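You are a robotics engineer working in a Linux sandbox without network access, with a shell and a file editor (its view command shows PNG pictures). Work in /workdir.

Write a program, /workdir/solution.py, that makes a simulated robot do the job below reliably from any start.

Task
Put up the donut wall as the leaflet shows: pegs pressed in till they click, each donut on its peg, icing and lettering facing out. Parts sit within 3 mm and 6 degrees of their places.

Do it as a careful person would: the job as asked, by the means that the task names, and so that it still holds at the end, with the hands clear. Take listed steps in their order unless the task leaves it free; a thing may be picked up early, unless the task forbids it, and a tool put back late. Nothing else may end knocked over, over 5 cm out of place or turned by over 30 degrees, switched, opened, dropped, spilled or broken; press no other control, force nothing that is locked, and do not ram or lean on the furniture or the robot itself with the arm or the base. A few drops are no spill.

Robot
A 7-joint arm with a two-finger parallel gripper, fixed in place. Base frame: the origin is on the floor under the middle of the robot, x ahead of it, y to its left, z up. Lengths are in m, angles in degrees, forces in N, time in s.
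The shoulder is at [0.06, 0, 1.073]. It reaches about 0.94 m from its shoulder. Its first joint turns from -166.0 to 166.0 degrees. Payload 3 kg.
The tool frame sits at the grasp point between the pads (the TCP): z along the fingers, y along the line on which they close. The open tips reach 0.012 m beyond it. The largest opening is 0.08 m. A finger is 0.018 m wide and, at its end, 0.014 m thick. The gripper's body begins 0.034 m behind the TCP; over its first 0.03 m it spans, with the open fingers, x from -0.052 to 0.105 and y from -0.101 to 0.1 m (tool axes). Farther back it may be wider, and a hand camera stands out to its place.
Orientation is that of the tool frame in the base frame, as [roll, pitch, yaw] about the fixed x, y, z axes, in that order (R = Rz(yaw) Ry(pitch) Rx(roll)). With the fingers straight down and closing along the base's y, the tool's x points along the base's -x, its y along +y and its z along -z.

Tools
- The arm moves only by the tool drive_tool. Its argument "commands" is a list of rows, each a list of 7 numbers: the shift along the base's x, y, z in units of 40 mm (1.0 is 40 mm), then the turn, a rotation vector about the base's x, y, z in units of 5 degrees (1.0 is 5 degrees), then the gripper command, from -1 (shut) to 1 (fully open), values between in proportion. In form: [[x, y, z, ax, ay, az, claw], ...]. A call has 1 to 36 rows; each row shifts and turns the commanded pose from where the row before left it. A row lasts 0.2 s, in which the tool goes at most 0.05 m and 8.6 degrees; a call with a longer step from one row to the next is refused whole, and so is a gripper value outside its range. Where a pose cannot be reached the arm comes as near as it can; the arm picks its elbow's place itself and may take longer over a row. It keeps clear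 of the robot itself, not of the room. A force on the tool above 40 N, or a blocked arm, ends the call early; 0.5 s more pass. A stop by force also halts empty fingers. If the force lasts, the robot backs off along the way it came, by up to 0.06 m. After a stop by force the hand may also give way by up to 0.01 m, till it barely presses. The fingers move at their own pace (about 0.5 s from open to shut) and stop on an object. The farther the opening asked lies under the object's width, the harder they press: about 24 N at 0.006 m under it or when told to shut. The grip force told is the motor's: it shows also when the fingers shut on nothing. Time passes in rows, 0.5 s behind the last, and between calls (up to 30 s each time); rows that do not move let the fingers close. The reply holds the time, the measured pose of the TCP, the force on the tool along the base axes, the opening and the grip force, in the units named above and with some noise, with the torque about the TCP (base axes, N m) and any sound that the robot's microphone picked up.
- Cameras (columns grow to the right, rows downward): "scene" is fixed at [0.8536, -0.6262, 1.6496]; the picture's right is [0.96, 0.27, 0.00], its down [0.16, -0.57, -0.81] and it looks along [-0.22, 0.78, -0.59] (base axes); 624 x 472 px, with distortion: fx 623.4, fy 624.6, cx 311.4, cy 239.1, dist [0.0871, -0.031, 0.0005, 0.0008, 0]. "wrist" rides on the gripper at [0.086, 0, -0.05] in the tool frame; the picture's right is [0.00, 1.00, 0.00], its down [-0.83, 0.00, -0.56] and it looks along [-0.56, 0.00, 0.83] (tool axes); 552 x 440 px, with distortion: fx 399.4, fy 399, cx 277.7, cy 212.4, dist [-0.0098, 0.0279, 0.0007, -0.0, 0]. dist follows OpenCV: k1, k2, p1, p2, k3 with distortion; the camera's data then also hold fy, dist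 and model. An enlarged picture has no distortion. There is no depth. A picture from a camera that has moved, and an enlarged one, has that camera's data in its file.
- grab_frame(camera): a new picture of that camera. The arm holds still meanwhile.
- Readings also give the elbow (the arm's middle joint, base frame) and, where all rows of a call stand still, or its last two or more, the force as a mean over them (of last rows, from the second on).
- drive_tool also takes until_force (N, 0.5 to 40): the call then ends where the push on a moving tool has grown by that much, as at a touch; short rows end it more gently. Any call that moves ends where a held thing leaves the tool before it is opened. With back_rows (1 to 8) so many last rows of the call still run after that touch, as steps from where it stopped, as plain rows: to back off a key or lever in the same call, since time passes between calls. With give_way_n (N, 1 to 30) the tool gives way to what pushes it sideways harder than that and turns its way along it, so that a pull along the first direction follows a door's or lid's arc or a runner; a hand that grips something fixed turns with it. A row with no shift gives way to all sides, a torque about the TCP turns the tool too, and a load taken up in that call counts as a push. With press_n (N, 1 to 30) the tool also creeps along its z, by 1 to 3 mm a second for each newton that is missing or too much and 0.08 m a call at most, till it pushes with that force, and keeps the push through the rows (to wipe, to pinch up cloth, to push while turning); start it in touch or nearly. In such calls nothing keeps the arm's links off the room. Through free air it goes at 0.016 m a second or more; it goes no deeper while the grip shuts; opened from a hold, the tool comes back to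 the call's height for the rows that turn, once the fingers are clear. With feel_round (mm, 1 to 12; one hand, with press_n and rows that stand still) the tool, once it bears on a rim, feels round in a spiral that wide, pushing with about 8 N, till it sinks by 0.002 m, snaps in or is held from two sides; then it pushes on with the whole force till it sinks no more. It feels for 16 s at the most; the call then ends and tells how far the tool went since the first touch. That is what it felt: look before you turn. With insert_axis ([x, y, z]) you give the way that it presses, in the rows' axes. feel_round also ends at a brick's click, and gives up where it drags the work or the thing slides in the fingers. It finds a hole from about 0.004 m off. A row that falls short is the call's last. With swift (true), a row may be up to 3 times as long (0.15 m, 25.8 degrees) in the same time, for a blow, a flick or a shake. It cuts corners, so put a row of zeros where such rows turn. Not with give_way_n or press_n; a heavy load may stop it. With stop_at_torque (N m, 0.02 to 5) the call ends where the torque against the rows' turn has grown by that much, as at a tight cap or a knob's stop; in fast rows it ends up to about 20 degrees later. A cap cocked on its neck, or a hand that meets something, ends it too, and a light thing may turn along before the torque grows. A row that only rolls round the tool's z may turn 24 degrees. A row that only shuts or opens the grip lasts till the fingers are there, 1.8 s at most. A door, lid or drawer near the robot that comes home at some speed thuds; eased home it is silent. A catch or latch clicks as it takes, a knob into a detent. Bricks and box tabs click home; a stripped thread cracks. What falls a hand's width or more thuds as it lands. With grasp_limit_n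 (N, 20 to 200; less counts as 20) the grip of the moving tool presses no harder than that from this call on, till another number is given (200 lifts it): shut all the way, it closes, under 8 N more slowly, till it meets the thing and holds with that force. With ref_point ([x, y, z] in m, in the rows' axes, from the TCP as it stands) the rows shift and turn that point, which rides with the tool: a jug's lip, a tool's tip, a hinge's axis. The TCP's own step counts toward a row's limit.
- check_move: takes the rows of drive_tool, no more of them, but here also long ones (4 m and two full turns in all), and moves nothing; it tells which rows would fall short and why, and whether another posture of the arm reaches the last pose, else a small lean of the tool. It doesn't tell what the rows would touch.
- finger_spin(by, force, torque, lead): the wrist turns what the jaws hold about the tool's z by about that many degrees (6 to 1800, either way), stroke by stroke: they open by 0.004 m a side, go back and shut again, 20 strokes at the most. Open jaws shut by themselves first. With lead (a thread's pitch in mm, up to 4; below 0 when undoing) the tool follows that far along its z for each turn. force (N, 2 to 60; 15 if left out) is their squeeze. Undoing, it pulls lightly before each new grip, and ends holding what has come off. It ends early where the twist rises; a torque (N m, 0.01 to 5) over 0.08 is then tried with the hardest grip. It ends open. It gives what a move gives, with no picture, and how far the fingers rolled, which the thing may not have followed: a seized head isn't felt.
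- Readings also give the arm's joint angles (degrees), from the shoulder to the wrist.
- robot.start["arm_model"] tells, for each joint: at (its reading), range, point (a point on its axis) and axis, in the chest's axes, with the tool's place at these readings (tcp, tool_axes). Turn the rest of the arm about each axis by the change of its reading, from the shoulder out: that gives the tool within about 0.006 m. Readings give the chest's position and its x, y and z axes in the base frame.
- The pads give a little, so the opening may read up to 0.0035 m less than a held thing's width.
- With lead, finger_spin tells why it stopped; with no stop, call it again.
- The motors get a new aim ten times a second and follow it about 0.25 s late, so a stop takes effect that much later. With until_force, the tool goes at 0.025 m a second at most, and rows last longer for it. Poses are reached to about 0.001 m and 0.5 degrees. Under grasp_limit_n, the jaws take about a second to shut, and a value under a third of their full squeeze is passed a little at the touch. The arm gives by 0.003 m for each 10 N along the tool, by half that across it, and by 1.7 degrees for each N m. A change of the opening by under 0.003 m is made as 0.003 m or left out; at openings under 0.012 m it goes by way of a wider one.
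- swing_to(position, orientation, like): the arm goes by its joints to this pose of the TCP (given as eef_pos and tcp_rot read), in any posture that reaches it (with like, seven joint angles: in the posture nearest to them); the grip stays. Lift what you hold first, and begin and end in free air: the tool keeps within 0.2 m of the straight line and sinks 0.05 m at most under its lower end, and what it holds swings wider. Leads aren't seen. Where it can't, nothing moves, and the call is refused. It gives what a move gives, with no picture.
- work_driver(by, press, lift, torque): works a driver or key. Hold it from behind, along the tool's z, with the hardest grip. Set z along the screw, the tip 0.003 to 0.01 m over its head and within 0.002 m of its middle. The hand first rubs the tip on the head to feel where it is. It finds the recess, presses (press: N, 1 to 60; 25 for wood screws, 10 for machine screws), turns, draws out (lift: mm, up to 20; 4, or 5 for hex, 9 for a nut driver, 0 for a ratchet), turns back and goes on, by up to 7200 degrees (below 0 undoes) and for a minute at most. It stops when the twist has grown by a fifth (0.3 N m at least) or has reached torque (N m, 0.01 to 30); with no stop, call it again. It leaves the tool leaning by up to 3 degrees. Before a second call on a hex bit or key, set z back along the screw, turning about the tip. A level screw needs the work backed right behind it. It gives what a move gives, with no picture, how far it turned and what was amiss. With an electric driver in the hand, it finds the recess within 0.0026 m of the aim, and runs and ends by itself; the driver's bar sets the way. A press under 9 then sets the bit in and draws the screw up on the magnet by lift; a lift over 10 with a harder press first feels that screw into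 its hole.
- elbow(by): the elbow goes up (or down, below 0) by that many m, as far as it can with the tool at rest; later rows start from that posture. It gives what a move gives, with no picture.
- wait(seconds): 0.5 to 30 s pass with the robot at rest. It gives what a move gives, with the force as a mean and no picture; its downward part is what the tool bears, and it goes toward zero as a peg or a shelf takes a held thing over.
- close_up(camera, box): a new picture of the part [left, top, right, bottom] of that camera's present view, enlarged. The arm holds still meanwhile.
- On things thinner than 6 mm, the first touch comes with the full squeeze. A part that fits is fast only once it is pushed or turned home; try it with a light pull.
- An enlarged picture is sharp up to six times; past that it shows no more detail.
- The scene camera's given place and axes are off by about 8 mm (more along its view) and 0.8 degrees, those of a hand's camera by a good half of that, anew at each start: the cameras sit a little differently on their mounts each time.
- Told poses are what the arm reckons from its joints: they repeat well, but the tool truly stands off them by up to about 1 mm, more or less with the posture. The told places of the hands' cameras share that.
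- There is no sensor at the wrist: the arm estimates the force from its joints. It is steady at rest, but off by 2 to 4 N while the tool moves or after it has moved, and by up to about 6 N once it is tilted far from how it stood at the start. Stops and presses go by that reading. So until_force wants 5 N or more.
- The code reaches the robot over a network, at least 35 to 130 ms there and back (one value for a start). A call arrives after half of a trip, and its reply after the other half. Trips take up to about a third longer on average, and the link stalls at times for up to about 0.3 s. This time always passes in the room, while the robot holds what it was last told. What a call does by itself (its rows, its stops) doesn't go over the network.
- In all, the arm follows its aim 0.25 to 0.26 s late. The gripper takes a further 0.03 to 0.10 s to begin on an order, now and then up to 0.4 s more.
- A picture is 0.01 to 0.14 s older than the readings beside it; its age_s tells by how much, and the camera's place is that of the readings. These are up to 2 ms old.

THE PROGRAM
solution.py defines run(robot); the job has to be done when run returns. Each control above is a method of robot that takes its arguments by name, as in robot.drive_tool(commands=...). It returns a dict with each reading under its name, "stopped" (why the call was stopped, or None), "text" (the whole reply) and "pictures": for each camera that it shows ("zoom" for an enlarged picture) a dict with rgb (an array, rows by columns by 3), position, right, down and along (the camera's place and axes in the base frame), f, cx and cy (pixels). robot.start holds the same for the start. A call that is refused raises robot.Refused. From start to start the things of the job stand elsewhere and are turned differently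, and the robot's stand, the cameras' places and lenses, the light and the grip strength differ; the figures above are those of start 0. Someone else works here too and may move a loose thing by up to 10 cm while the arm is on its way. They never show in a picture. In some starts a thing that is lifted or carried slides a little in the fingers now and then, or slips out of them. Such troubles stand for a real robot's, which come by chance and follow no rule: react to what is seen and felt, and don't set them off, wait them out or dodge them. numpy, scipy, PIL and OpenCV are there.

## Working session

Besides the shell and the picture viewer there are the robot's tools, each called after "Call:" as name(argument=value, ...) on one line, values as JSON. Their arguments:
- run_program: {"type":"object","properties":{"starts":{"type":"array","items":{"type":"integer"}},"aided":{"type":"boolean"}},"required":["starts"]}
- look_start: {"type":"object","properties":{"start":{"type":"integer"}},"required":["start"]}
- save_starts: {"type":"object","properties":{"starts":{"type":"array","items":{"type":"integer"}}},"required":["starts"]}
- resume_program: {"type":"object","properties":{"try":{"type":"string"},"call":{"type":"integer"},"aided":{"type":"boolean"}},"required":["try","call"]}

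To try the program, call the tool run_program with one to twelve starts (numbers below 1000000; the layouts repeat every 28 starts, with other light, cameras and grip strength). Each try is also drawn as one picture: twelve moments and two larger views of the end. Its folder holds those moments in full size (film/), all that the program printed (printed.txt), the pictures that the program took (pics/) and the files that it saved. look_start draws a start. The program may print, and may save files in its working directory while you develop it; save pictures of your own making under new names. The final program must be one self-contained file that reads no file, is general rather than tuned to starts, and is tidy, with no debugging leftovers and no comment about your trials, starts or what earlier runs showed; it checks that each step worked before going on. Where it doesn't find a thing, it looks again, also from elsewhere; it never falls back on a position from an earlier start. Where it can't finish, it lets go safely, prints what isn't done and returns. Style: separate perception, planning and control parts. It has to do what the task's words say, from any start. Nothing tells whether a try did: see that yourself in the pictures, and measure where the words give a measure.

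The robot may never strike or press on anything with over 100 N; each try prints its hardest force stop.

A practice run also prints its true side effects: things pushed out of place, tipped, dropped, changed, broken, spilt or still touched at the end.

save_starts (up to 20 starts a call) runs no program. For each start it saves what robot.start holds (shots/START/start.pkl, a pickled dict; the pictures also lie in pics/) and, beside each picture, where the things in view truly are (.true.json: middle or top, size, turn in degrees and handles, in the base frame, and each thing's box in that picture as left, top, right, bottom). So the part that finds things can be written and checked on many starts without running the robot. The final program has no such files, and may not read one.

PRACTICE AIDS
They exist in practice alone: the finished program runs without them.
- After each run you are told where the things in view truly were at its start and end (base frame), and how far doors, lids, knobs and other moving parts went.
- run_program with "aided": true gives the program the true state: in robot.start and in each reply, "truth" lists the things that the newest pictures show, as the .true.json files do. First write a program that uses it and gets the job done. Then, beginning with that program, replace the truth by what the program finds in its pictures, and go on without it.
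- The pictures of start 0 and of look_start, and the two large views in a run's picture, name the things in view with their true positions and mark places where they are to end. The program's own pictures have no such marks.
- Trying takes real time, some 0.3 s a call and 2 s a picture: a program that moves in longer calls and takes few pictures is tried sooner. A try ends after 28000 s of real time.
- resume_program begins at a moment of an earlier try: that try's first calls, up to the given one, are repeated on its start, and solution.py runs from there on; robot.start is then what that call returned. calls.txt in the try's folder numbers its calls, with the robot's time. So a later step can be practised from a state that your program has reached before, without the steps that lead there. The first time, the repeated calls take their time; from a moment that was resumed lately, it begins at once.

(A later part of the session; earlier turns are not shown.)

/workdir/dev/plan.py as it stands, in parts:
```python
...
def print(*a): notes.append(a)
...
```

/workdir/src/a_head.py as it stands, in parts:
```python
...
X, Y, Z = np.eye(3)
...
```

Call:
run_program(starts=[208,209,210,211,212,213,214,215,216,217,218,219])

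```text
start 208: the program ran to its end; ended at 725 s after 500 calls; force stops 0; side effects: none; picture: runs/042_start208/film.png
truly, at the start (base frame, m): peg board middle [0.045, 0.64, 0.856], turned 63.0 degrees; donut sign middle [0.358, 0.708, 0.761], turned 112.0 degrees; pink ring donut middle [0.494, 0.098, 0.756], turned -144.0 degrees; brown ring donut middle [0.556, 0.237, 0.757], turned -49.0 degrees; white ring donut middle [0.564, 0.332, 0.754], turned 54.0 degrees; white ring donut middle [0.423, 0.211, 0.754], turned 71.0 degrees; pink ring donut middle [0.719, 0.194, 0.756], turned 42.0 degrees; brown ring donut middle [0.655, 0.29, 0.757], turned -156.0 degrees; donut peg middle [0.112, 0.446, 0.773], turned -26.0 degrees; donut peg middle [0.132, 0.489, 0.773], turned -26.0 degrees; donut peg middle [0.153, 0.533, 0.773], turned -26.0 degrees; donut peg middle [0.155, 0.425, 0.773], turned -26.0 degrees; donut peg middle [0.176, 0.468, 0.773], turned -26.0 degrees; donut peg middle [0.197, 0.512, 0.773], turned -26.0 degrees; marble foot middle [0.417, 0.467, 0.756], turned -45.0 degrees; slate platter middle [0.584, 0.204, 0.743], turned -49.0 degrees
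truly, at the end (base frame, m): peg board middle [0.413, 0.463, 0.856], turned -45.0 degrees; donut sign middle [0.412, 0.462, 0.969], turned -45.0 degrees; pink ring donut middle [0.397, 0.447, 0.828], turned -48.0 degrees; brown ring donut middle [0.397, 0.447, 0.903], turned 135.0 degrees; white ring donut middle [0.337, 0.508, 0.828], turned 134.0 degrees; white ring donut middle [0.457, 0.387, 0.903], turned 134.0 degrees; pink ring donut middle [0.337, 0.507, 0.903], turned -45.0 degrees; brown ring donut middle [0.458, 0.388, 0.828], turned -50.0 degrees; donut peg middle [0.397, 0.447, 0.905], turned 135.0 degrees; donut peg middle [0.336, 0.507, 0.905], turned -50.0 degrees; donut peg middle [0.457, 0.387, 0.905], turned 135.0 degrees; donut peg middle [0.457, 0.387, 0.83], turned 134.0 degrees; donut peg middle [0.397, 0.447, 0.83], turned 138.0 degrees; donut peg middle [0.337, 0.508, 0.831], turned 71.0 degrees; marble foot middle [0.417, 0.467, 0.756], turned -45.0 degrees; peg holder middle [0.154, 0.478, 0.748], turned -26.0 degrees
press peg: it slipped out of the fingers
The donut wall is up.

start 209: the program ran to its end; ended at 740 s after 501 calls; force stops 0; side effects: none; picture: runs/042_start209/film.png
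truly, at the start (base frame, m): peg board middle [0.326, 0.787, 0.856], turned 57.0 degrees; donut sign middle [0.494, 0.614, 0.761], turned 48.0 degrees; pink ring donut middle [0.48, 0.41, 0.75], turned -111.0 degrees; brown ring donut middle [0.777, 0.351, 0.75], turned -47.0 degrees; white ring donut middle [0.772, 0.036, 0.757], turned -117.0 degrees; white ring donut middle [0.544, 0.339, 0.75], turned 152.0 degrees; pink ring donut middle [0.609, 0.242, 0.75], turned 107.0 degrees; brown ring donut middle [0.766, 0.213, 0.757], turned -159.0 degrees; donut peg middle [0.32, 0.453, 0.773], turned -14.0 degrees; donut peg middle [0.332, 0.5, 0.773], turned -14.0 degrees; donut peg middle [0.344, 0.546, 0.773], turned -14.0 degrees; donut peg middle [0.367, 0.441, 0.773], turned -14.0 degrees; donut peg middle [0.378, 0.488, 0.773], turned -14.0 degrees; donut peg middle [0.39, 0.534, 0.773], turned -14.0 degrees
truly, at the end (base frame, m): peg board middle [0.626, 0.464, 0.856], turned -45.0 degrees; donut sign middle [0.626, 0.463, 0.969], turned -45.0 degrees; pink ring donut middle [0.549, 0.507, 0.903], turned -53.0 degrees; brown ring donut middle [0.67, 0.388, 0.828], turned 136.0 degrees; white ring donut middle [0.549, 0.508, 0.828], turned -46.0 degrees; white ring donut middle [0.67, 0.388, 0.903], turned -46.0 degrees; pink ring donut middle [0.61, 0.448, 0.828], turned -42.0 degrees; brown ring donut middle [0.61, 0.448, 0.903], turned -47.0 degrees; donut peg middle [0.55, 0.508, 0.83], turned 135.0 degrees; donut peg middle [0.67, 0.388, 0.906], turned 135.0 degrees; donut peg middle [0.549, 0.508, 0.906], turned 135.0 degrees; donut peg middle [0.67, 0.388, 0.831], turned 134.0 degrees; donut peg middle [0.61, 0.448, 0.83], turned 135.0 degrees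; donut peg middle [0.61, 0.448, 0.905], turned -125.0 degrees; marble foot middle [0.629, 0.467, 0.756], turned -45.0 degrees; peg holder middle [0.354, 0.493, 0.748], turned -15.0 degrees
The donut wall is up.

start 210: the program ran to its end; ended at 665 s after 436 calls; force stops 0; side effects: none; picture: runs/042_start210/film.png
truly, at the start (base frame, m): peg board middle [0.098, 0.735, 0.856], turned 32.0 degrees; donut sign middle [0.6, 0.714, 0.761], turned 159.0 degrees; pink ring donut middle [0.521, 0.312, 0.75], turned -51.0 degrees; brown ring donut middle [0.407, 0.345, 0.75], turned 59.0 degrees; white ring donut middle [0.772, 0.213, 0.75], turned 70.0 degrees; white ring donut middle [0.453, 0.215, 0.754], turned 130.0 degrees; pink ring donut middle [0.664, 0.419, 0.755], turned -90.0 degrees; brown ring donut middle [0.689, 0.138, 0.75], turned -131.0 degrees; donut peg middle [0.162, 0.668, 0.773], turned -52.0 degrees; donut peg middle [0.2, 0.697, 0.773], turned -52.0 degrees; donut peg middle [0.238, 0.727, 0.773], turned -52.0 degrees; donut peg middle [0.191, 0.63, 0.773], turned -52.0 degrees; donut peg middle [0.229, 0.659, 0.773], turned -52.0 degrees; donut peg middle [0.267, 0.689, 0.773], turned -52.0 degrees; slate platter middle [0.629, 0.254, 0.743], turned -45.0 degrees; marble foot middle [0.488, 0.537, 0.756], turned -45.0 degrees
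truly, at the end (base frame, m): peg board middle [0.485, 0.533, 0.856], turned -45.0 degrees; donut sign middle [0.484, 0.532, 0.969], turned -45.0 degrees; pink ring donut middle [0.408, 0.577, 0.903], turned -51.0 degrees; brown ring donut middle [0.468, 0.516, 0.902], turned 130.0 degrees; white ring donut middle [0.409, 0.577, 0.828], turned 133.0 degrees; white ring donut middle [0.529, 0.457, 0.903], turned -45.0 degrees; pink ring donut middle [0.469, 0.518, 0.828], turned 138.0 degrees; brown ring donut middle [0.53, 0.458, 0.828], turned -44.0 degrees; donut peg middle [0.529, 0.457, 0.905], turned 135.0 degrees; donut peg middle [0.408, 0.577, 0.905], turned 134.0 degrees; donut peg middle [0.469, 0.517, 0.905], turned 135.0 degrees; donut peg middle [0.409, 0.577, 0.831], turned -94.0 degrees; donut peg middle [0.469, 0.517, 0.83], turned -48.0 degrees; donut peg middle [0.529, 0.457, 0.831], turned 134.0 degrees; marble foot middle [0.488, 0.537, 0.756], turned -45.0 degrees; peg holder middle [0.215, 0.677, 0.748], turned -53.0 degrees
The donut wall is up.

start 211: the program ran to its end; ended at 723 s after 491 calls; force stops 0; side effects: none; picture: runs/042_start211/film.png
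truly, at the start (base frame, m): peg board middle [0.18, 0.762, 0.856], turned 27.0 degrees; donut sign middle [0.038, 0.79, 0.761], turned 38.0 degrees; pink ring donut middle [0.466, 0.376, 0.75], turned 45.0 degrees; brown ring donut middle [0.587, 0.344, 0.756], turned -130.0 degrees; white ring donut middle [0.596, 0.162, 0.757], turned 123.0 degrees; white ring donut middle [0.692, 0.347, 0.757], turned -13.0 degrees; pink ring donut middle [0.629, 0.081, 0.75], turned 125.0 degrees; brown ring donut middle [0.711, 0.194, 0.756], turned 167.0 degrees; donut peg middle [0.206, 0.618, 0.773], turned -34.0 degrees; donut peg middle [0.233, 0.658, 0.773], turned -34.0 degrees; donut peg middle [0.259, 0.698, 0.773], turned -34.0 degrees; donut peg middle [0.246, 0.591, 0.773], turned -34.0 degrees; donut peg middle [0.272, 0.631, 0.773], turned -34.0 degrees; donut peg middle [0.299, 0.671, 0.773], turned -34.0 degrees; peg holder middle [0.252, 0.645, 0.748], turned -34.0 degrees; board holder middle [0.18, 0.762, 0.757], turned -63.0 degrees
truly, at the end (base frame, m): peg board middle [0.486, 0.534, 0.856], turned -45.0 degrees; donut sign middle [0.485, 0.534, 0.969], turned -45.0 degrees; pink ring donut middle [0.41, 0.578, 0.903], turned -42.0 degrees; brown ring donut middle [0.469, 0.517, 0.903], turned -44.0 degrees; white ring donut middle [0.529, 0.457, 0.903], turned -47.0 degrees; white ring donut middle [0.409, 0.577, 0.828], turned 135.0 degrees; pink ring donut middle [0.471, 0.519, 0.828], turned -49.0 degrees; brown ring donut middle [0.531, 0.458, 0.828], turned -46.0 degrees; donut peg middle [0.469, 0.518, 0.905], turned 134.0 degrees; donut peg middle [0.409, 0.578, 0.905], turned 135.0 degrees; donut peg middle [0.529, 0.457, 0.906],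 turned 134.0 degrees; donut peg middle [0.53, 0.457, 0.831], turned 136.0 degrees; donut peg middle [0.469, 0.518, 0.831], turned 137.0 degrees; donut peg middle [0.409, 0.578, 0.83], turned 21.0 degrees; marble foot middle [0.488, 0.537, 0.756], turned -45.0 degrees; peg holder middle [0.253, 0.645, 0.748], turned -33.0 degrees
The donut wall is up.

start 212: the program ran to its end; ended at 806 s after 543 calls; force stops 0; side effects: none; picture: runs/042_start212/film.png
truly, at the start (base frame, m): peg board middle [0.206, 0.624, 0.856], turned 43.0 degrees; donut sign middle [0.301, 0.288, 0.761], turned -57.0 degrees; pink ring donut middle [0.701, 0.143, 0.756], turned -38.0 degrees; brown ring donut middle [0.534, 0.085, 0.757], turned 17.0 degrees; white ring donut middle [0.381, 0.155, 0.75], turned 29.0 degrees; white ring donut middle [0.752, 0.061, 0.755], turned 15.0 degrees; pink ring donut middle [0.609, -0.114, 0.755], turned 158.0 degrees; brown ring donut middle [0.453, 0.012, 0.755], turned -71.0 degrees; donut peg middle [0.27, 0.448, 0.773], turned -41.0 degrees; donut peg middle [0.301, 0.485, 0.773], turned -41.0 degrees; donut peg middle [0.306, 0.417, 0.773], turned -41.0 degrees; donut peg middle [0.338, 0.453, 0.773], turned -41.0 degrees; donut peg middle [0.369, 0.49, 0.773], turned -41.0 degrees; marble foot middle [0.488, 0.325, 0.756], turned -45.0 degrees; peg holder middle [0.319, 0.469, 0.748], turned -41.0 degrees; slate platter middle [0.605, 0.042, 0.743], turned -39.0 degrees
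truly, at the end (base frame, m): peg board middle [0.484, 0.323, 0.856], turned -45.0 degrees; donut sign middle [0.484, 0.322, 0.969], turned -45.0 degrees; pink ring donut middle [0.467, 0.306, 0.828], turned 135.0 degrees; brown ring donut middle [0.528, 0.247, 0.827], turned 136.0 degrees; white ring donut middle [0.528, 0.246, 0.903], turned -44.0 degrees; white ring donut middle [0.408, 0.366, 0.828], turned -44.0 degrees; pink ring donut middle [0.409, 0.367, 0.902], turned -41.0 degrees; brown ring donut middle [0.467, 0.306, 0.902], turned -49.0 degrees; donut peg middle [0.468, 0.307, 0.831], turned 135.0 degrees; donut peg middle [0.408, 0.367, 0.831], turned 136.0 degrees; donut peg middle [0.468, 0.306, 0.905], turned -156.0 degrees; donut peg middle [0.528, 0.246, 0.83], turned 132.0 degrees; donut peg middle [0.408, 0.367, 0.905], turned -36.0 degrees; donut peg middle [0.528, 0.246, 0.905], turned 135.0 degrees; marble foot middle [0.488, 0.325, 0.756], turned -45.0 degrees; peg holder middle [0.32, 0.468, 0.748], turned -40.0 degrees
The donut wall is up.

start 213: the program ran to its end; ended at 638 s after 453 calls; force stops 0; side effects: none; picture: runs/042_start213/film.png
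truly, at the start (base frame, m): peg board middle [0.42, 0.651, 0.856], turned 64.0 degrees; donut sign middle [0.497, 0.526, 0.761], turned -6.0 degrees; pink ring donut middle [0.897, -0.008, 0.755], turned -47.0 degrees; brown ring donut middle [0.616, 0.206, 0.75], turned -105.0 degrees; white ring donut middle [0.762, 0.061, 0.757], turned 116.0 degrees; white ring donut middle [0.829, -0.138, 0.75], turned 155.0 degrees; pink ring donut middle [0.558, 0.134, 0.75], turned -140.0 degrees; brown ring donut middle [0.809, -0.029, 0.757], turned -104.0 degrees; donut peg middle [0.418, 0.314, 0.773], turned -56.0 degrees; donut peg middle [0.457, 0.341, 0.773], turned -56.0 degrees; donut peg middle [0.497, 0.368, 0.773], turned -56.0 degrees; donut peg middle [0.445, 0.274, 0.773], turned -56.0 degrees; donut peg middle [0.484, 0.301, 0.773], turned -56.0 degrees; donut peg middle [0.524, 0.328, 0.773], turned -56.0 degrees; peg holder middle [0.471, 0.321, 0.748], turned -56.0 degrees; board holder middle [0.42, 0.651, 0.757], turned -26.0 degrees
truly, at the end (base frame, m): peg board middle [0.696, 0.323, 0.856], turned -45.0 degrees; donut sign middle [0.696, 0.322, 0.969], turned -45.0 degrees; pink ring donut middle [0.681, 0.307, 0.828], turned 134.0 degrees; brown ring donut middle [0.681, 0.307, 0.903], turned 137.0 degrees; white ring donut middle [0.74, 0.246, 0.903], turned -45.0 degrees; white ring donut middle [0.621, 0.368, 0.828], turned 141.0 degrees; pink ring donut middle [0.619, 0.366, 0.903], turned -50.0 degrees; brown ring donut middle [0.741, 0.247, 0.828], turned 137.0 degrees; donut peg middle [0.62, 0.367, 0.831], turned 135.0 degrees; donut peg middle [0.62, 0.366, 0.905], turned 135.0 degrees; donut peg middle [0.74, 0.246, 0.906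], turned 135.0 degrees; donut peg middle [0.68, 0.306, 0.906], turned -169.0 degrees; donut peg middle [0.68, 0.307, 0.831], turned 134.0 degrees; donut peg middle [0.74, 0.246, 0.831], turned 134.0 degrees; marble foot middle [0.7, 0.325, 0.756], turned -45.0 degrees; peg holder middle [0.47, 0.323, 0.748], turned -56.0 degrees
The donut wall is up.

start 214: the program ran to its end; ended at 590 s after 404 calls; force stops 0; side effects: none; picture: runs/042_start214/film.png
truly, at the start (base frame, m): peg board middle [0.177, 0.671, 0.856], turned 26.0 degrees; donut sign middle [0.514, 0.336, 0.761], turned -41.0 degrees; pink ring donut middle [0.485, 0.235, 0.75], turned 17.0 degrees; brown ring donut middle [0.62, 0.046, 0.752], turned -148.0 degrees; white ring donut middle [0.73, 0.212, 0.757], turned -34.0 degrees; white ring donut middle [0.839, 0.258, 0.755], turned 19.0 degrees; pink ring donut middle [0.408, 0.419, 0.75], turned 29.0 degrees; brown ring donut middle [0.713, 0.114, 0.757], turned 146.0 degrees; donut peg middle [0.221, 0.458, 0.773], turned -30.0 degrees; donut peg middle [0.245, 0.5, 0.773], turned -30.0 degrees; donut peg middle [0.268, 0.542, 0.773], turned -30.0 degrees; donut peg middle [0.263, 0.434, 0.773], turned -30.0 degrees; donut peg middle [0.286, 0.476, 0.773], turned -30.0 degrees; donut peg middle [0.31, 0.518, 0.773], turned -30.0 degrees
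truly, at the end (base frame, m): peg board middle [0.521, 0.498, 0.856], turned -45.0 degrees; donut sign middle [0.52, 0.497, 0.969], turned -45.0 degrees; pink ring donut middle [0.444, 0.541, 0.903], turned 137.0 degrees; brown ring donut middle [0.504, 0.481, 0.903], turned -49.0 degrees; white ring donut middle [0.563, 0.42, 0.903], turned 130.0 degrees; white ring donut middle [0.444, 0.541, 0.828], turned -35.0 degrees; pink ring donut middle [0.505, 0.482, 0.828], turned 134.0 degrees; brown ring donut middle [0.564, 0.421, 0.828], turned -44.0 degrees; donut peg middle [0.504, 0.481, 0.905], turned 135.0 degrees; donut peg middle [0.564, 0.421, 0.905], turned 135.0 degrees; donut peg middle [0.444, 0.542, 0.905], turned 135.0 degrees; donut peg middle [0.565, 0.422, 0.831], turned 134.0 degrees; donut peg middle [0.505, 0.482, 0.831], turned 136.0 degrees; donut peg middle [0.445, 0.542, 0.831], turned -50.0 degrees; marble foot middle [0.523, 0.502, 0.756], turned -45.0 degrees; peg holder middle [0.265, 0.488, 0.748], turned -30.0 degrees
The donut wall is up.

start 215: the program ran to its end; ended at 869 s after 568 calls; force stops 0; side effects: none; picture: runs/042_start215/film.png
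truly, at the start (base frame, m): peg board middle [0.209, 0.712, 0.856], turned 29.0 degrees; donut sign middle [0.625, 0.647, 0.761], turned 150.0 degrees; pink ring donut middle [0.5, 0.322, 0.75], turned -86.0 degrees; brown ring donut middle [0.71, 0.002, 0.75], turned 19.0 degrees; white ring donut middle [0.631, 0.128, 0.757], turned 113.0 degrees; white ring donut middle [0.484, 0.212, 0.75], turned 112.0 degrees; pink ring donut middle [0.364, 0.388, 0.75], turned 149.0 degrees; brown ring donut middle [0.757, 0.081, 0.75], turned 117.0 degrees; donut peg middle [0.242, 0.554, 0.773], turned -59.0 degrees; donut peg middle [0.283, 0.579, 0.773], turned -59.0 degrees; donut peg middle [0.324, 0.604, 0.773], turned -59.0 degrees; donut peg middle [0.267, 0.513, 0.773], turned -59.0 degrees; donut peg middle [0.308, 0.538, 0.773], turned -59.0 degrees; donut peg middle [0.349, 0.563, 0.773], turned -59.0 degrees; slate platter middle [0.667, 0.19, 0.743], turned -45.0 degrees; marble foot middle [0.559, 0.467, 0.756], turned -45.0 degrees
truly, at the end (base frame, m): peg board middle [0.555, 0.464, 0.856], turned -45.0 degrees; donut sign middle [0.555, 0.464, 0.969], turned -45.0 degrees; pink ring donut middle [0.538, 0.448, 0.828], turned 138.0 degrees; brown ring donut middle [0.539, 0.449, 0.903], turned -44.0 degrees; white ring donut middle [0.48, 0.509, 0.828], turned -44.0 degrees; white ring donut middle [0.598, 0.388, 0.902], turned 133.0 degrees; pink ring donut middle [0.478, 0.508, 0.903], turned 138.0 degrees; brown ring donut middle [0.599, 0.388, 0.828], turned 117.0 degrees; donut peg middle [0.478, 0.508, 0.905], turned -150.0 degrees; donut peg middle [0.538, 0.448, 0.905], turned 135.0 degrees; donut peg middle [0.479, 0.508, 0.831], turned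 -45.0 degrees; donut peg middle [0.539, 0.448, 0.83], turned -155.0 degrees; donut peg middle [0.599, 0.388, 0.83], turned 139.0 degrees; donut peg middle [0.599, 0.388, 0.905], turned 135.0 degrees; marble foot middle [0.559, 0.467, 0.756], turned -45.0 degrees; peg holder middle [0.297, 0.558, 0.748], turned -59.0 degrees
ready sign: it slipped out of the fingers
press peg: it slipped out of the fingers
The donut wall is up.

start 216: the program ran to its end; ended at 870 s after 567 calls; force stops 0; side effects: none; picture: runs/042_start216/film.png
truly, at the start (base frame, m): peg board middle [0.22, 0.703, 0.856], turned 58.0 degrees; donut sign middle [0.576, 0.658, 0.761], turned 76.0 degrees; pink ring donut middle [0.467, 0.353, 0.75], turned -176.0 degrees; brown ring donut middle [0.778, 0.125, 0.756], turned -109.0 degrees; white ring donut middle [0.707, 0.19, 0.757], turned 49.0 degrees; white ring donut middle [0.659, 0.282, 0.756], turned 177.0 degrees; pink ring donut middle [0.326, 0.388, 0.75], turned -135.0 degrees; brown ring donut middle [0.633, 0.032, 0.753], turned -125.0 degrees; donut peg middle [0.199, 0.516, 0.773], turned -54.0 degrees; donut peg middle [0.237, 0.545, 0.773], turned -54.0 degrees; donut peg middle [0.276, 0.573, 0.773], turned -54.0 degrees; donut peg middle [0.227, 0.478, 0.773], turned -54.0 degrees; donut peg middle [0.266, 0.506, 0.773], turned -54.0 degrees; donut peg middle [0.304, 0.535, 0.773], turned -54.0 degrees; slate platter middle [0.699, 0.182, 0.743], turned -41.0 degrees; marble foot middle [0.559, 0.467, 0.756], turned -45.0 degrees
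truly, at the end (base frame, m): peg board middle [0.556, 0.463, 0.856], turned -45.0 degrees; donut sign middle [0.556, 0.463, 0.969], turned -45.0 degrees; pink ring donut middle [0.48, 0.507, 0.903], turned -46.0 degrees; brown ring donut middle [0.6, 0.387, 0.828], turned 132.0 degrees; white ring donut middle [0.481, 0.508, 0.828], turned -29.0 degrees; white ring donut middle [0.599, 0.386, 0.903], turned -42.0 degrees; pink ring donut middle [0.54, 0.449, 0.828], turned -45.0 degrees; brown ring donut middle [0.541, 0.448, 0.903], turned -70.0 degrees; donut peg middle [0.48, 0.507, 0.905], turned -114.0 degrees; donut peg middle [0.6, 0.387, 0.905], turned -45.0 degrees; donut peg middle [0.54, 0.447, 0.905], turned 135.0 degrees; donut peg middle [0.48, 0.507, 0.831], turned -95.0 degrees; donut peg middle [0.54, 0.447, 0.831], turned 135.0 degrees; donut peg middle [0.6, 0.387, 0.83], turned 134.0 degrees; marble foot middle [0.559, 0.467, 0.756], turned -45.0 degrees; peg holder middle [0.252, 0.525, 0.748], turned -54.0 degrees
put up board: the board did not go into the slot
hang donut: it slipped out of the fingers
The donut wall is up.

start 217: the program ran to its end; ended at 841 s after 578 calls; force stops 0; side effects: none; picture: runs/042_start217/film.png
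truly, at the start (base frame, m): peg board middle [0.203, 0.766, 0.856], turned 57.0 degrees; donut sign middle [0.324, 0.537, 0.761], turned 10.0 degrees; pink ring donut middle [0.668, 0.3, 0.757], turned -147.0 degrees; brown ring donut middle [0.442, 0.446, 0.75], turned 101.0 degrees; white ring donut middle [0.753, 0.4, 0.757], turned -10.0 degrees; white ring donut middle [0.834, 0.299, 0.757], turned 150.0 degrees; pink ring donut middle [0.591, 0.138, 0.75], turned -135.0 degrees; brown ring donut middle [0.782, 0.226, 0.756], turned -110.0 degrees; donut peg middle [0.246, 0.666, 0.773], turned -43.0 degrees; donut peg middle [0.278, 0.702, 0.773], turned -43.0 degrees; donut peg middle [0.311, 0.737, 0.773], turned -43.0 degrees; donut peg middle [0.281, 0.634, 0.773], turned -43.0 degrees; donut peg middle [0.314, 0.669, 0.773], turned -43.0 degrees; donut peg middle [0.346, 0.704, 0.773], turned -43.0 degrees; board holder middle [0.203, 0.766, 0.757], turned -33.0 degrees; peg holder middle [0.296, 0.685, 0.748], turned -43.0 degrees
truly, at the end (base frame, m): peg board middle [0.555, 0.535, 0.856], turned -45.0 degrees; donut sign middle [0.555, 0.534, 0.969], turned -45.0 degrees; pink ring donut middle [0.54, 0.519, 0.828], turned -48.0 degrees; brown ring donut middle [0.539, 0.519, 0.902], turned -35.0 degrees; white ring donut middle [0.599, 0.459, 0.903], turned -49.0 degrees; white ring donut middle [0.479, 0.579, 0.828], turned -47.0 degrees; pink ring donut middle [0.479, 0.579, 0.903], turned 142.0 degrees; brown ring donut middle [0.599, 0.459, 0.828], turned -48.0 degrees; donut peg middle [0.538, 0.519, 0.905], turned 135.0 degrees; donut peg middle [0.599, 0.459, 0.905], turned -45.0 degrees; donut peg middle [0.479, 0.579, 0.905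], turned -119.0 degrees; donut peg middle [0.539, 0.519, 0.83], turned -133.0 degrees; donut peg middle [0.599, 0.459, 0.83], turned 134.0 degrees; donut peg middle [0.479, 0.579, 0.83], turned 55.0 degrees; marble foot middle [0.559, 0.537, 0.756], turned -45.0 degrees; slate platter middle [0.706, 0.29, 0.743], turned -47.0 degrees
hang donut: the donut had to be laid out first
The donut wall is up.

start 218: the program ran to its end; ended at 779 s after 523 calls; force stops 0; side effects: none; picture: runs/042_start218/film.png
truly, at the start (base frame, m): peg board middle [0.728, 0.265, 0.856], turned 21.0 degrees; donut sign middle [0.879, 0.068, 0.761], turned 150.0 degrees; pink ring donut middle [0.703, -0.316, 0.75], turned -91.0 degrees; brown ring donut middle [0.614, -0.292, 0.75], turned -71.0 degrees; white ring donut middle [0.723, -0.471, 0.757], turned 19.0 degrees; white ring donut middle [0.683, -0.573, 0.754], turned -90.0 degrees; pink ring donut middle [0.617, -0.415, 0.757], turned -68.0 degrees; brown ring donut middle [0.602, -0.119, 0.75], turned -165.0 degrees; donut peg middle [0.64, 0.124, 0.773], turned -67.0 degrees; donut peg middle [0.684, 0.142, 0.773], turned -67.0 degrees; donut peg middle [0.728, 0.161, 0.773], turned -67.0 degrees; donut peg middle [0.659, 0.079, 0.773], turned -67.0 degrees; donut peg middle [0.703, 0.098, 0.773], turned -67.0 degrees; donut peg middle [0.747, 0.117, 0.773], turned -67.0 degrees
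truly, at the end (base frame, m): peg board middle [0.821, -0.164, 0.856], turned -90.0 degrees; donut sign middle [0.821, -0.165, 0.969], turned -90.0 degrees; pink ring donut middle [0.798, -0.164, 0.828], turned 90.0 degrees; brown ring donut middle [0.797, -0.249, 0.828], turned 90.0 degrees; white ring donut middle [0.798, -0.249, 0.903], turned -88.0 degrees; white ring donut middle [0.798, -0.079, 0.828], turned -91.0 degrees; pink ring donut middle [0.798, -0.079, 0.903], turned 91.0 degrees; brown ring donut middle [0.798, -0.164, 0.903], turned -95.0 degrees; donut peg middle [0.798, -0.164, 0.905], turned 90.0 degrees; donut peg middle [0.798, -0.249, 0.905], turned 90.0 degrees; donut peg middle [0.798, -0.079, 0.905], turned 90.0 degrees; donut peg middle [0.798, -0.249, 0.83], turned 87.0 degrees; donut peg middle [0.798, -0.164, 0.831], turned 89.0 degrees; donut peg middle [0.798, -0.079, 0.831], turned -8.0 degrees; marble foot middle [0.825, -0.165, 0.756], turned -90.0 degrees; peg holder middle [0.693, 0.122, 0.748], turned -67.0 degrees
hang donut: the donut had to be laid out first
hang donut: it slipped out of the fingers
hang donut: the donut is not where it was
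The donut wall is up.

start 219: the program ran to its end; ended at 1037 s after 679 calls; force stops 0; side effects: none; picture: runs/042_start219/film.png
truly, at the start (base frame, m): peg board middle [0.35, 0.802, 0.856], turned 50.0 degrees; donut sign middle [0.563, 0.454, 0.761], turned 134.0 degrees; pink ring donut middle [0.637, 0.33, 0.75], turned -142.0 degrees; brown ring donut middle [0.424, 0.469, 0.75], turned 4.0 degrees; white ring donut middle [0.791, 0.377, 0.755], turned 160.0 degrees; white ring donut middle [0.841, 0.277, 0.757], turned 70.0 degrees; pink ring donut middle [0.715, 0.271, 0.757], turned 39.0 degrees; brown ring donut middle [0.845, 0.145, 0.755], turned -105.0 degrees; donut peg middle [0.335, 0.582, 0.773], turned -20.0 degrees; donut peg middle [0.351, 0.627, 0.773], turned -20.0 degrees; donut peg middle [0.368, 0.673, 0.773], turned -20.0 degrees; donut peg middle [0.38, 0.566, 0.773], turned -20.0 degrees; donut peg middle [0.396, 0.611, 0.773], turned -20.0 degrees; donut peg middle [0.413, 0.656, 0.773], turned -20.0 degrees; peg holder middle [0.374, 0.619, 0.748], turned -20.0 degrees
truly, at the end (base frame, m): peg board middle [0.627, 0.534, 0.856], turned -45.0 degrees; donut sign middle [0.626, 0.533, 0.969], turned -45.0 degrees; pink ring donut middle [0.55, 0.577, 0.903], turned 146.0 degrees; brown ring donut middle [0.611, 0.518, 0.903], turned 136.0 degrees; white ring donut middle [0.67, 0.457, 0.903], turned -45.0 degrees; white ring donut middle [0.55, 0.577, 0.827], turned 136.0 degrees; pink ring donut middle [0.612, 0.518, 0.828], turned 128.0 degrees; brown ring donut middle [0.67, 0.457, 0.827], turned 133.0 degrees; donut peg middle [0.671, 0.457, 0.905], turned 135.0 degrees; donut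 peg middle [0.611, 0.517, 0.905], turned 135.0 degrees; donut peg middle [0.55, 0.578, 0.905], turned -167.0 degrees; donut peg middle [0.671, 0.457, 0.83], turned 136.0 degrees; donut peg middle [0.611, 0.518, 0.83], turned 137.0 degrees; donut peg middle [0.551, 0.578, 0.83], turned -134.0 degrees; marble foot middle [0.629, 0.537, 0.756], turned -45.0 degrees; peg holder middle [0.373, 0.618, 0.748], turned -20.0 degrees
put up sign: it slipped out of the fingers
hang donut: the donut had to be laid out first
hang donut: the donut did not stay on its peg
hang donut: the donut had to be laid out first
hang donut: the donut has slid too far in the fingers
The donut wall is up.
```

```bash
cd /workdir && ls runs/042_start219 | head; cat > dev/ends042.py <<'EOF'
import numpy as np
# true end positions as told (mm resolution): foot, yaw, board, sign, donuts (colour), pegs
R = {
208: ((.417,.467),-45,(.413,.463,.856),(.412,.462,.969),[('p',.397,.447,.828),('b',.397,.447,.903),('w',.337,.508,.828),('w',.457,.387,.903),('p',.337,.507,.903),('b',.458,.388,.828)],[(.397,.447,.905),(.336,.507,.905),(.457,.387,.905),(.457,.387,.83),(.397,.447,.83),(.337,.508,.831)]),
209: ((.629,.467),-45,(.626,.464,.856),(.626,.463,.969),[('p',.549,.507,.903),('b',.67,.388,.828),('w',.549,.508,.828),('w',.67,.388,.903),('p',.61,.448,.828),('b',.61,.448,.903)],[(.55,.508,.83),(.67,.388,.906),(.549,.508,.906),(.67,.388,.831),(.61,.448,.83),(.61,.448,.905)]),
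210: ((.488,.537),-45,(.485,.533,.856),(.484,.532,.969),[('p',.408,.577,.903),('b',.468,.516,.902),('w',.409,.577,.828),('w',.529,.457,.903),('p',.469,.518,.828),('b',.53,.458,.828)],[(.529,.457,.905),(.408,.577,.905),(.469,.517,.905),(.409,.577,.831),(.469,.517,.83),(.529,.457,.831)]),
211: ((.488,.537),-45,(.486,.534,.856),(.485,.534,.969),[('p',.41,.578,.903),('b',.469,.517,.903),('w',.529,.457,.903),('w',.409,.577,.828),('p',.471,.519,.828),('b',.531,.458,.828)],[(.469,.518,.905),(.409,.578,.905),(.529,.457,.906),(.53,.457,.831),(.469,.518,.831),(.409,.578,.83)]),
212: ((.488,.325),-45,(.484,.323,.856),(.484,.322,.969),[('p',.467,.306,.828),('b',.528,.247,.827),('w',.528,.246,.903),('w',.408,.366,.828),('p',.409,.367,.902),('b',.467,.306,.902)],[(.468,.307,.831),(.408,.367,.831),(.468,.306,.905),(.528,.246,.83),(.408,.367,.905),(.528,.246,.905)]),
213: ((.7,.325),-45,(.696,.323,.856),(.696,.322,.969),[('p',.681,.307,.828),('b',.681,.307,.903),('w',.74,.246,.903),('w',.621,.368,.828),('p',.619,.366,.903),('b',.741,.247,.828)],[(.62,.367,.831),(.62,.366,.905),(.74,.246,.906),(.68,.306,.906),(.68,.307,.831),(.74,.246,.831)]),
214: ((.523,.502),-45,(.521,.498,.856),(.52,.497,.969),[('p',.444,.541,.903),('b',.504,.481,.903),('w',.563,.42,.903),('w',.444,.541,.828),('p',.505,.482,.828),('b',.564,.421,.828)],[(.504,.481,.905),(.564,.421,.905),(.444,.542,.905),(.565,.422,.831),(.505,.482,.831),(.445,.542,.831)]),
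215: ((.559,.467),-45,(.555,.464,.856),(.555,.464,.969),[('p',.538,.448,.828),('b',.539,.449,.903),('w',.48,.509,.828),('w',.598,.388,.902),('p',.478,.508,.903),('b',.599,.388,.828)],[(.478,.508,.905),(.538,.448,.905),(.479,.508,.831),(.539,.448,.83),(.599,.388,.83),(.599,.388,.905)]),
216: ((.559,.467),-45,(.556,.463,.856),(.556,.463,.969),[('p',.48,.507,.903),('b',.6,.387,.828),('w',.481,.508,.828),('w',.599,.386,.903),('p',.54,.449,.828),('b',.541,.448,.903)],[(.48,.507,.905),(.6,.387,.905),(.54,.447,.905),(.48,.507,.831),(.54,.447,.831),(.6,.387,.83)]),
217: ((.559,.537),-45,(.555,.535,.856),(.555,.534,.969),[('p',.54,.519,.828),('b',.539,.519,.902),('w',.599,.459,.903),('w',.479,.579,.828),('p',.479,.579,.903),('b',.599,.459,.828)],[(.538,.519,.905),(.599,.459,.905),(.479,.579,.905),(.539,.519,.83),(.599,.459,.83),(.479,.579,.83)]),
218: ((.825,-.165),-90,(.821,-.164,.856),(.821,-.165,.969),[('p',.798,-.164,.828),('b',.797,-.249,.828),('w',.798,-.249,.903),('w',.798,-.079,.828),('p',.798,-.079,.903),('b',.798,-.164,.903)],[(.798,-.164,.905),(.798,-.249,.905),(.798,-.079,.905),(.798,-.249,.83),(.798,-.164,.831),(.798,-.079,.831)]),
219: ((.629,.537),-45,(.627,.534,.856),(.626,.533,.969),[('p',.55,.577,.903),('b',.611,.518,.903),('w',.67,.457,.903),('w',.55,.577,.827),('p',.612,.518,.828),('b',.67,.457,.827)],[(.671,.457,.905),(.611,.517,.905),(.55,.578,.905),(.671,.457,.83),(.611,.518,.83),(.551,.578,.83)]),
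}
for s,(foot,yaw,board,sign,donuts,pegs) in R.items():
    a=np.radians(yaw+90); X=np.array([np.cos(a),np.sin(a)]); Y=np.array([-X[1],X[0]])
    loc=lambda p:np.array([(np.array(p[:2])-board[:2])@X,(np.array(p[:2])-board[:2])@Y,p[2]])
    pe=[];de=[];order=''
    for z in (.9055,.8305):
        for y in (.085,0,-.085):
            w=np.array([-.0228,y,z]); pe.append(min(np.linalg.norm(loc(p)-w) for p in pegs))
            w=w-(0,0,.0027); c,e=min(((d[0],np.linalg.norm(loc(d[1:])-w)) for d in donuts),key=lambda t:t[1]); de.append(e); order+=c
    print(s,order,'peg max %.1f  donut max %.1f mm'%(max(pe)*1e3,max(de)*1e3),'sign',((loc(sign)-(0,0,.969))*1e3).round(1))
EOF
python dev/ends042.py
```

```text
calls.txt
film
film.png
pics
printed.txt
solution.py
208 pbwwpb peg max 1.2  donut max 1.6 mm sign [-1.4 -0.   0. ]
209 pbwwpb peg max 0.9  donut max 1.3 mm sign [-0.7 -0.7  0. ]
210 pbwwpb peg max 0.9  donut max 1.6 mm sign [-1.4 -0.   0. ]
211 pbwwpb peg max 1.3  donut max 1.6 mm sign [-0.7  0.7  0. ]
212 pbwwpb peg max 1.0  donut max 1.5 mm sign [-0.7 -0.7  0. ]
213 pbwwpb peg max 1.1  donut max 1.6 mm sign [-0.7 -0.7  0. ]
214 pbwwpb peg max 1.3  donut max 2.7 mm sign [-1.4 -0.   0. ]
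215 pbwwpb peg max 1.0  donut max 1.6 mm sign [0. 0. 0.]
216 pbwwpb peg max 0.5  donut max 2.1 mm sign [0. 0. 0.]
217 pbwwpb peg max 1.0  donut max 1.1 mm sign [-0.7 -0.7  0. ]
218 pbwwpb peg max 0.5  donut max 1.2 mm sign [ 0. -1.  0.]
219 pbwwpb peg max 1.0  donut max 1.5 mm sign [-1.4 -0.   0. ]
```

View /workdir/runs/042_start219/film.png

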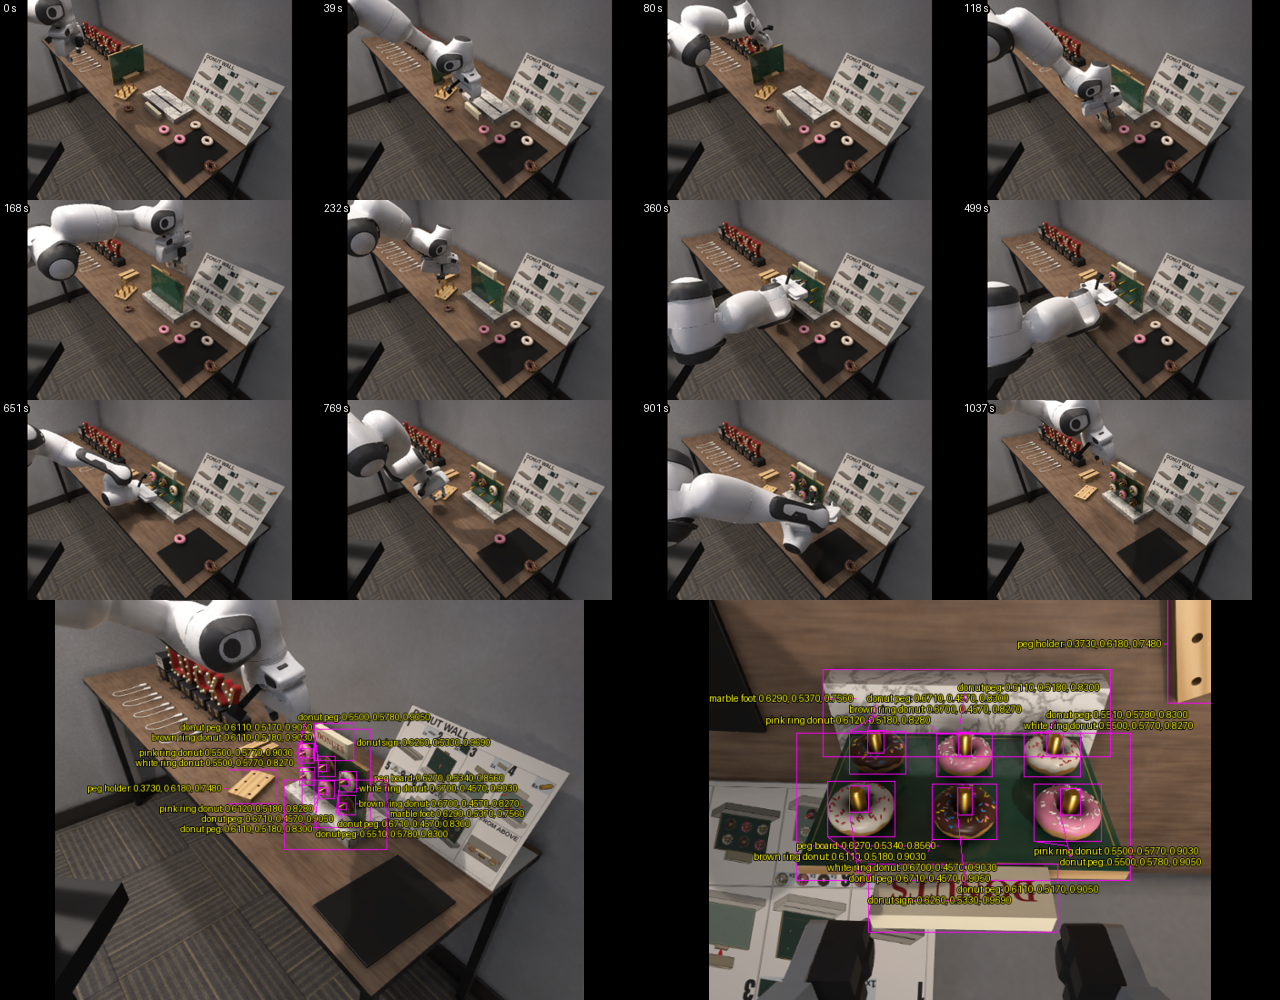

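```bash
cd /workdir && cat dev/pp.py; cat runs/041_start113/printed.txt; ls runs/041_start113/pics | grep png | wc -l; ls runs/041_start113/pics | tail -5; tail -n 150 runs/041_start113/calls.txt | cut -c1-150 | head -150
```

```text
"""python dev/pp.py run ncols scale n1 n2 ... | a-b : pictures by file number"""
import sys,glob,os,cv2,numpy as np
run,nc,k=sys.argv[1],int(sys.argv[2]),float(sys.argv[3])
fs={int(os.path.basename(f).split('_')[0]):f for f in glob.glob('runs/%s/pics/*_wrist.png'%run)}
ns=[]
for a in sys.argv[4:]:
    lo,hi=(a.split('-')*2)[:2]; ns+=[n for n in sorted(fs) if int(lo)<=n<=int(hi)]
ims=[]
for n in ns:
    im=cv2.resize(cv2.imread(fs[n]),None,fx=k,fy=k,interpolation=cv2.INTER_AREA if k<1 else cv2.INTER_CUBIC); cv2.putText(im,str(n),(3,15),0,0.55,(0,255,255),2); ims.append(im)
while len(ims)%nc: ims.append(ims[0]*0)
cv2.imwrite('dev/g.png',np.vstack([np.hstack(ims[i:i+nc]) for i in range(0,len(ims),nc)])); print(ns)
hang donut: the donut had to be laid out first
hang donut: the donut did not stay on its peg
hang donut: found no way to lay the donut out
hang donut: found no way to lay the donut out
hang donut: found no way to lay the donut out
hang donut: found no way to lay the donut out
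hang donut: found no way to lay the donut out
hang donut: found no way to lay the donut out
hang donut: found no way to lay the donut out
hang donut: found no way to lay the donut out
Not done: donut 6 (brown) is not hung
149
717_wrist.png
719_wrist.json
719_wrist.png
721_wrist.json
721_wrist.png
515 779.5 s swing_to
516 781.7 s swing_to
517 781.8 s grab_frame
518 785.1 s swing_to
519 786.9 s swing_to
520 787.0 s grab_frame
521 790.4 s swing_to
522 790.4 s grab_frame
523 792.6 s swing_to
524 792.7 s grab_frame
525 795.0 s swing_to
526 795.1 s grab_frame
527 799.2 s swing_to
528 801.1 s swing_to
529 802.2 s swing_to
530 802.3 s grab_frame
531 804.7 s swing_to
532 807.0 s swing_to
533 809.4 s swing_to
534 811.8 s swing_to
535 812.6 s swing_to
536 812.7 s grab_frame
537 814.5 s swing_to
538 816.6 s swing_to
539 818.3 s swing_to
540 820.0 s swing_to
541 820.1 s grab_frame
542 823.4 s swing_to
543 825.2 s swing_to
544 825.2 s grab_frame
545 829.0 s swing_to
546 829.1 s grab_frame
547 832.1 s swing_to
548 832.2 s grab_frame
549 835.2 s swing_to
550 835.3 s grab_frame
551 840.2 s swing_to
552 842.0 s swing_to
553 843.1 s swing_to
554 843.2 s grab_frame
555 844.4 s swing_to
556 846.8 s swing_to
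557 849.3 s swing_to
558 852.0 s swing_to
559 852.1 s grab_frame
560 853.6 s swing_to
561 856.3 s swing_to
562 858.8 s swing_to
563 861.1 s swing_to
564 861.1 s grab_frame
565 864.0 s swing_to
566 865.4 s swing_to
567 867.4 s swing_to
568 867.4 s grab_frame
569 870.6 s swing_to
570 870.6 s grab_frame
571 872.8 s swing_to
572 872.9 s grab_frame
573 875.1 s swing_to
574 875.1 s grab_frame
575 879.2 s swing_to
576 881.0 s swing_to
577 882.1 s swing_to
578 882.2 s grab_frame
579 883.6 s swing_to
580 885.8 s swing_to
581 888.2 s swing_to
582 890.0 s swing_to
583 890.1 s grab_frame
584 891.7 s swing_to
585 894.2 s swing_to
586 896.7 s swing_to
587 898.9 s swing_to
588 899.0 s grab_frame
589 902.0 s swing_to
590 903.2 s swing_to
591 905.1 s swing_to
592 905.2 s grab_frame
593 909.0 s swing_to
594 909.0 s grab_frame
595 912.0 s swing_to
596 912.1 s grab_frame
597 914.3 s swing_to
598 914.4 s grab_frame
599 919.3 s swing_to
600 921.1 s swing_to
601 922.2 s swing_to
602 922.3 s grab_frame
603 923.6 s swing_to
604 926.0 s swing_to
605 928.3 s swing_to
606 930.2 s swing_to
607 930.2 s grab_frame
608 931.8 s swing_to
609 933.2 s swing_to
610 935.4 s swing_to
611 937.7 s swing_to
612 937.9 s grab_frame
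613 940.8 s swing_to
614 942.0 s swing_to
615 943.6 s swing_to
616 943.6 s grab_frame
617 947.5 s swing_to
618 947.5 s grab_frame
619 950.5 s swing_to
620 950.6 s grab_frame
621 953.0 s swing_to
622 953.0 s grab_frame
623 957.2 s swing_to
624 959.8 s swing_to
625 960.9 s swing_to
626 961.0 s grab_frame
627 963.4 s swing_to
628 965.7 s swing_to
629 968.1 s swing_to
630 970.6 s swing_to
631 971.5 s swing_to
632 971.5 s grab_frame
633 973.3 s swing_to
634 975.4 s swing_to
635 977.2 s swing_to
636 978.9 s swing_to
637 978.9 s grab_frame
638 981.9 s swing_to
639 983.0 s swing_to
640 984.7 s swing_to
641 984.7 s grab_frame
642 988.5 s swing_to
643 988.5 s grab_frame
644 991.3 s swing_to
645 991.3 s grab_frame
646 993.1 s swing_to
647 993.2 s grab_frame
648 997.7 s swing_to
649 1000.8 s swing_to
650 1002.0 s drive_tool
651 1003.7 s drive_tool
652 1004.6 s drive_tool
653 1005.4 s drive_tool
654 1008.2 s drive_tool
655 1010.8 s drive_tool
656 1013.1 s drive_tool
657 1014.3 s drive_tool
658 1017.4 s swing_to
659 1020.2 s swing_to
660 1020.2 s grab_frame
661 1023.1 s swing_to
662 1023.2 s grab_frame
663 1024.9 s swing_to
664 1024.9 s grab_frame
```

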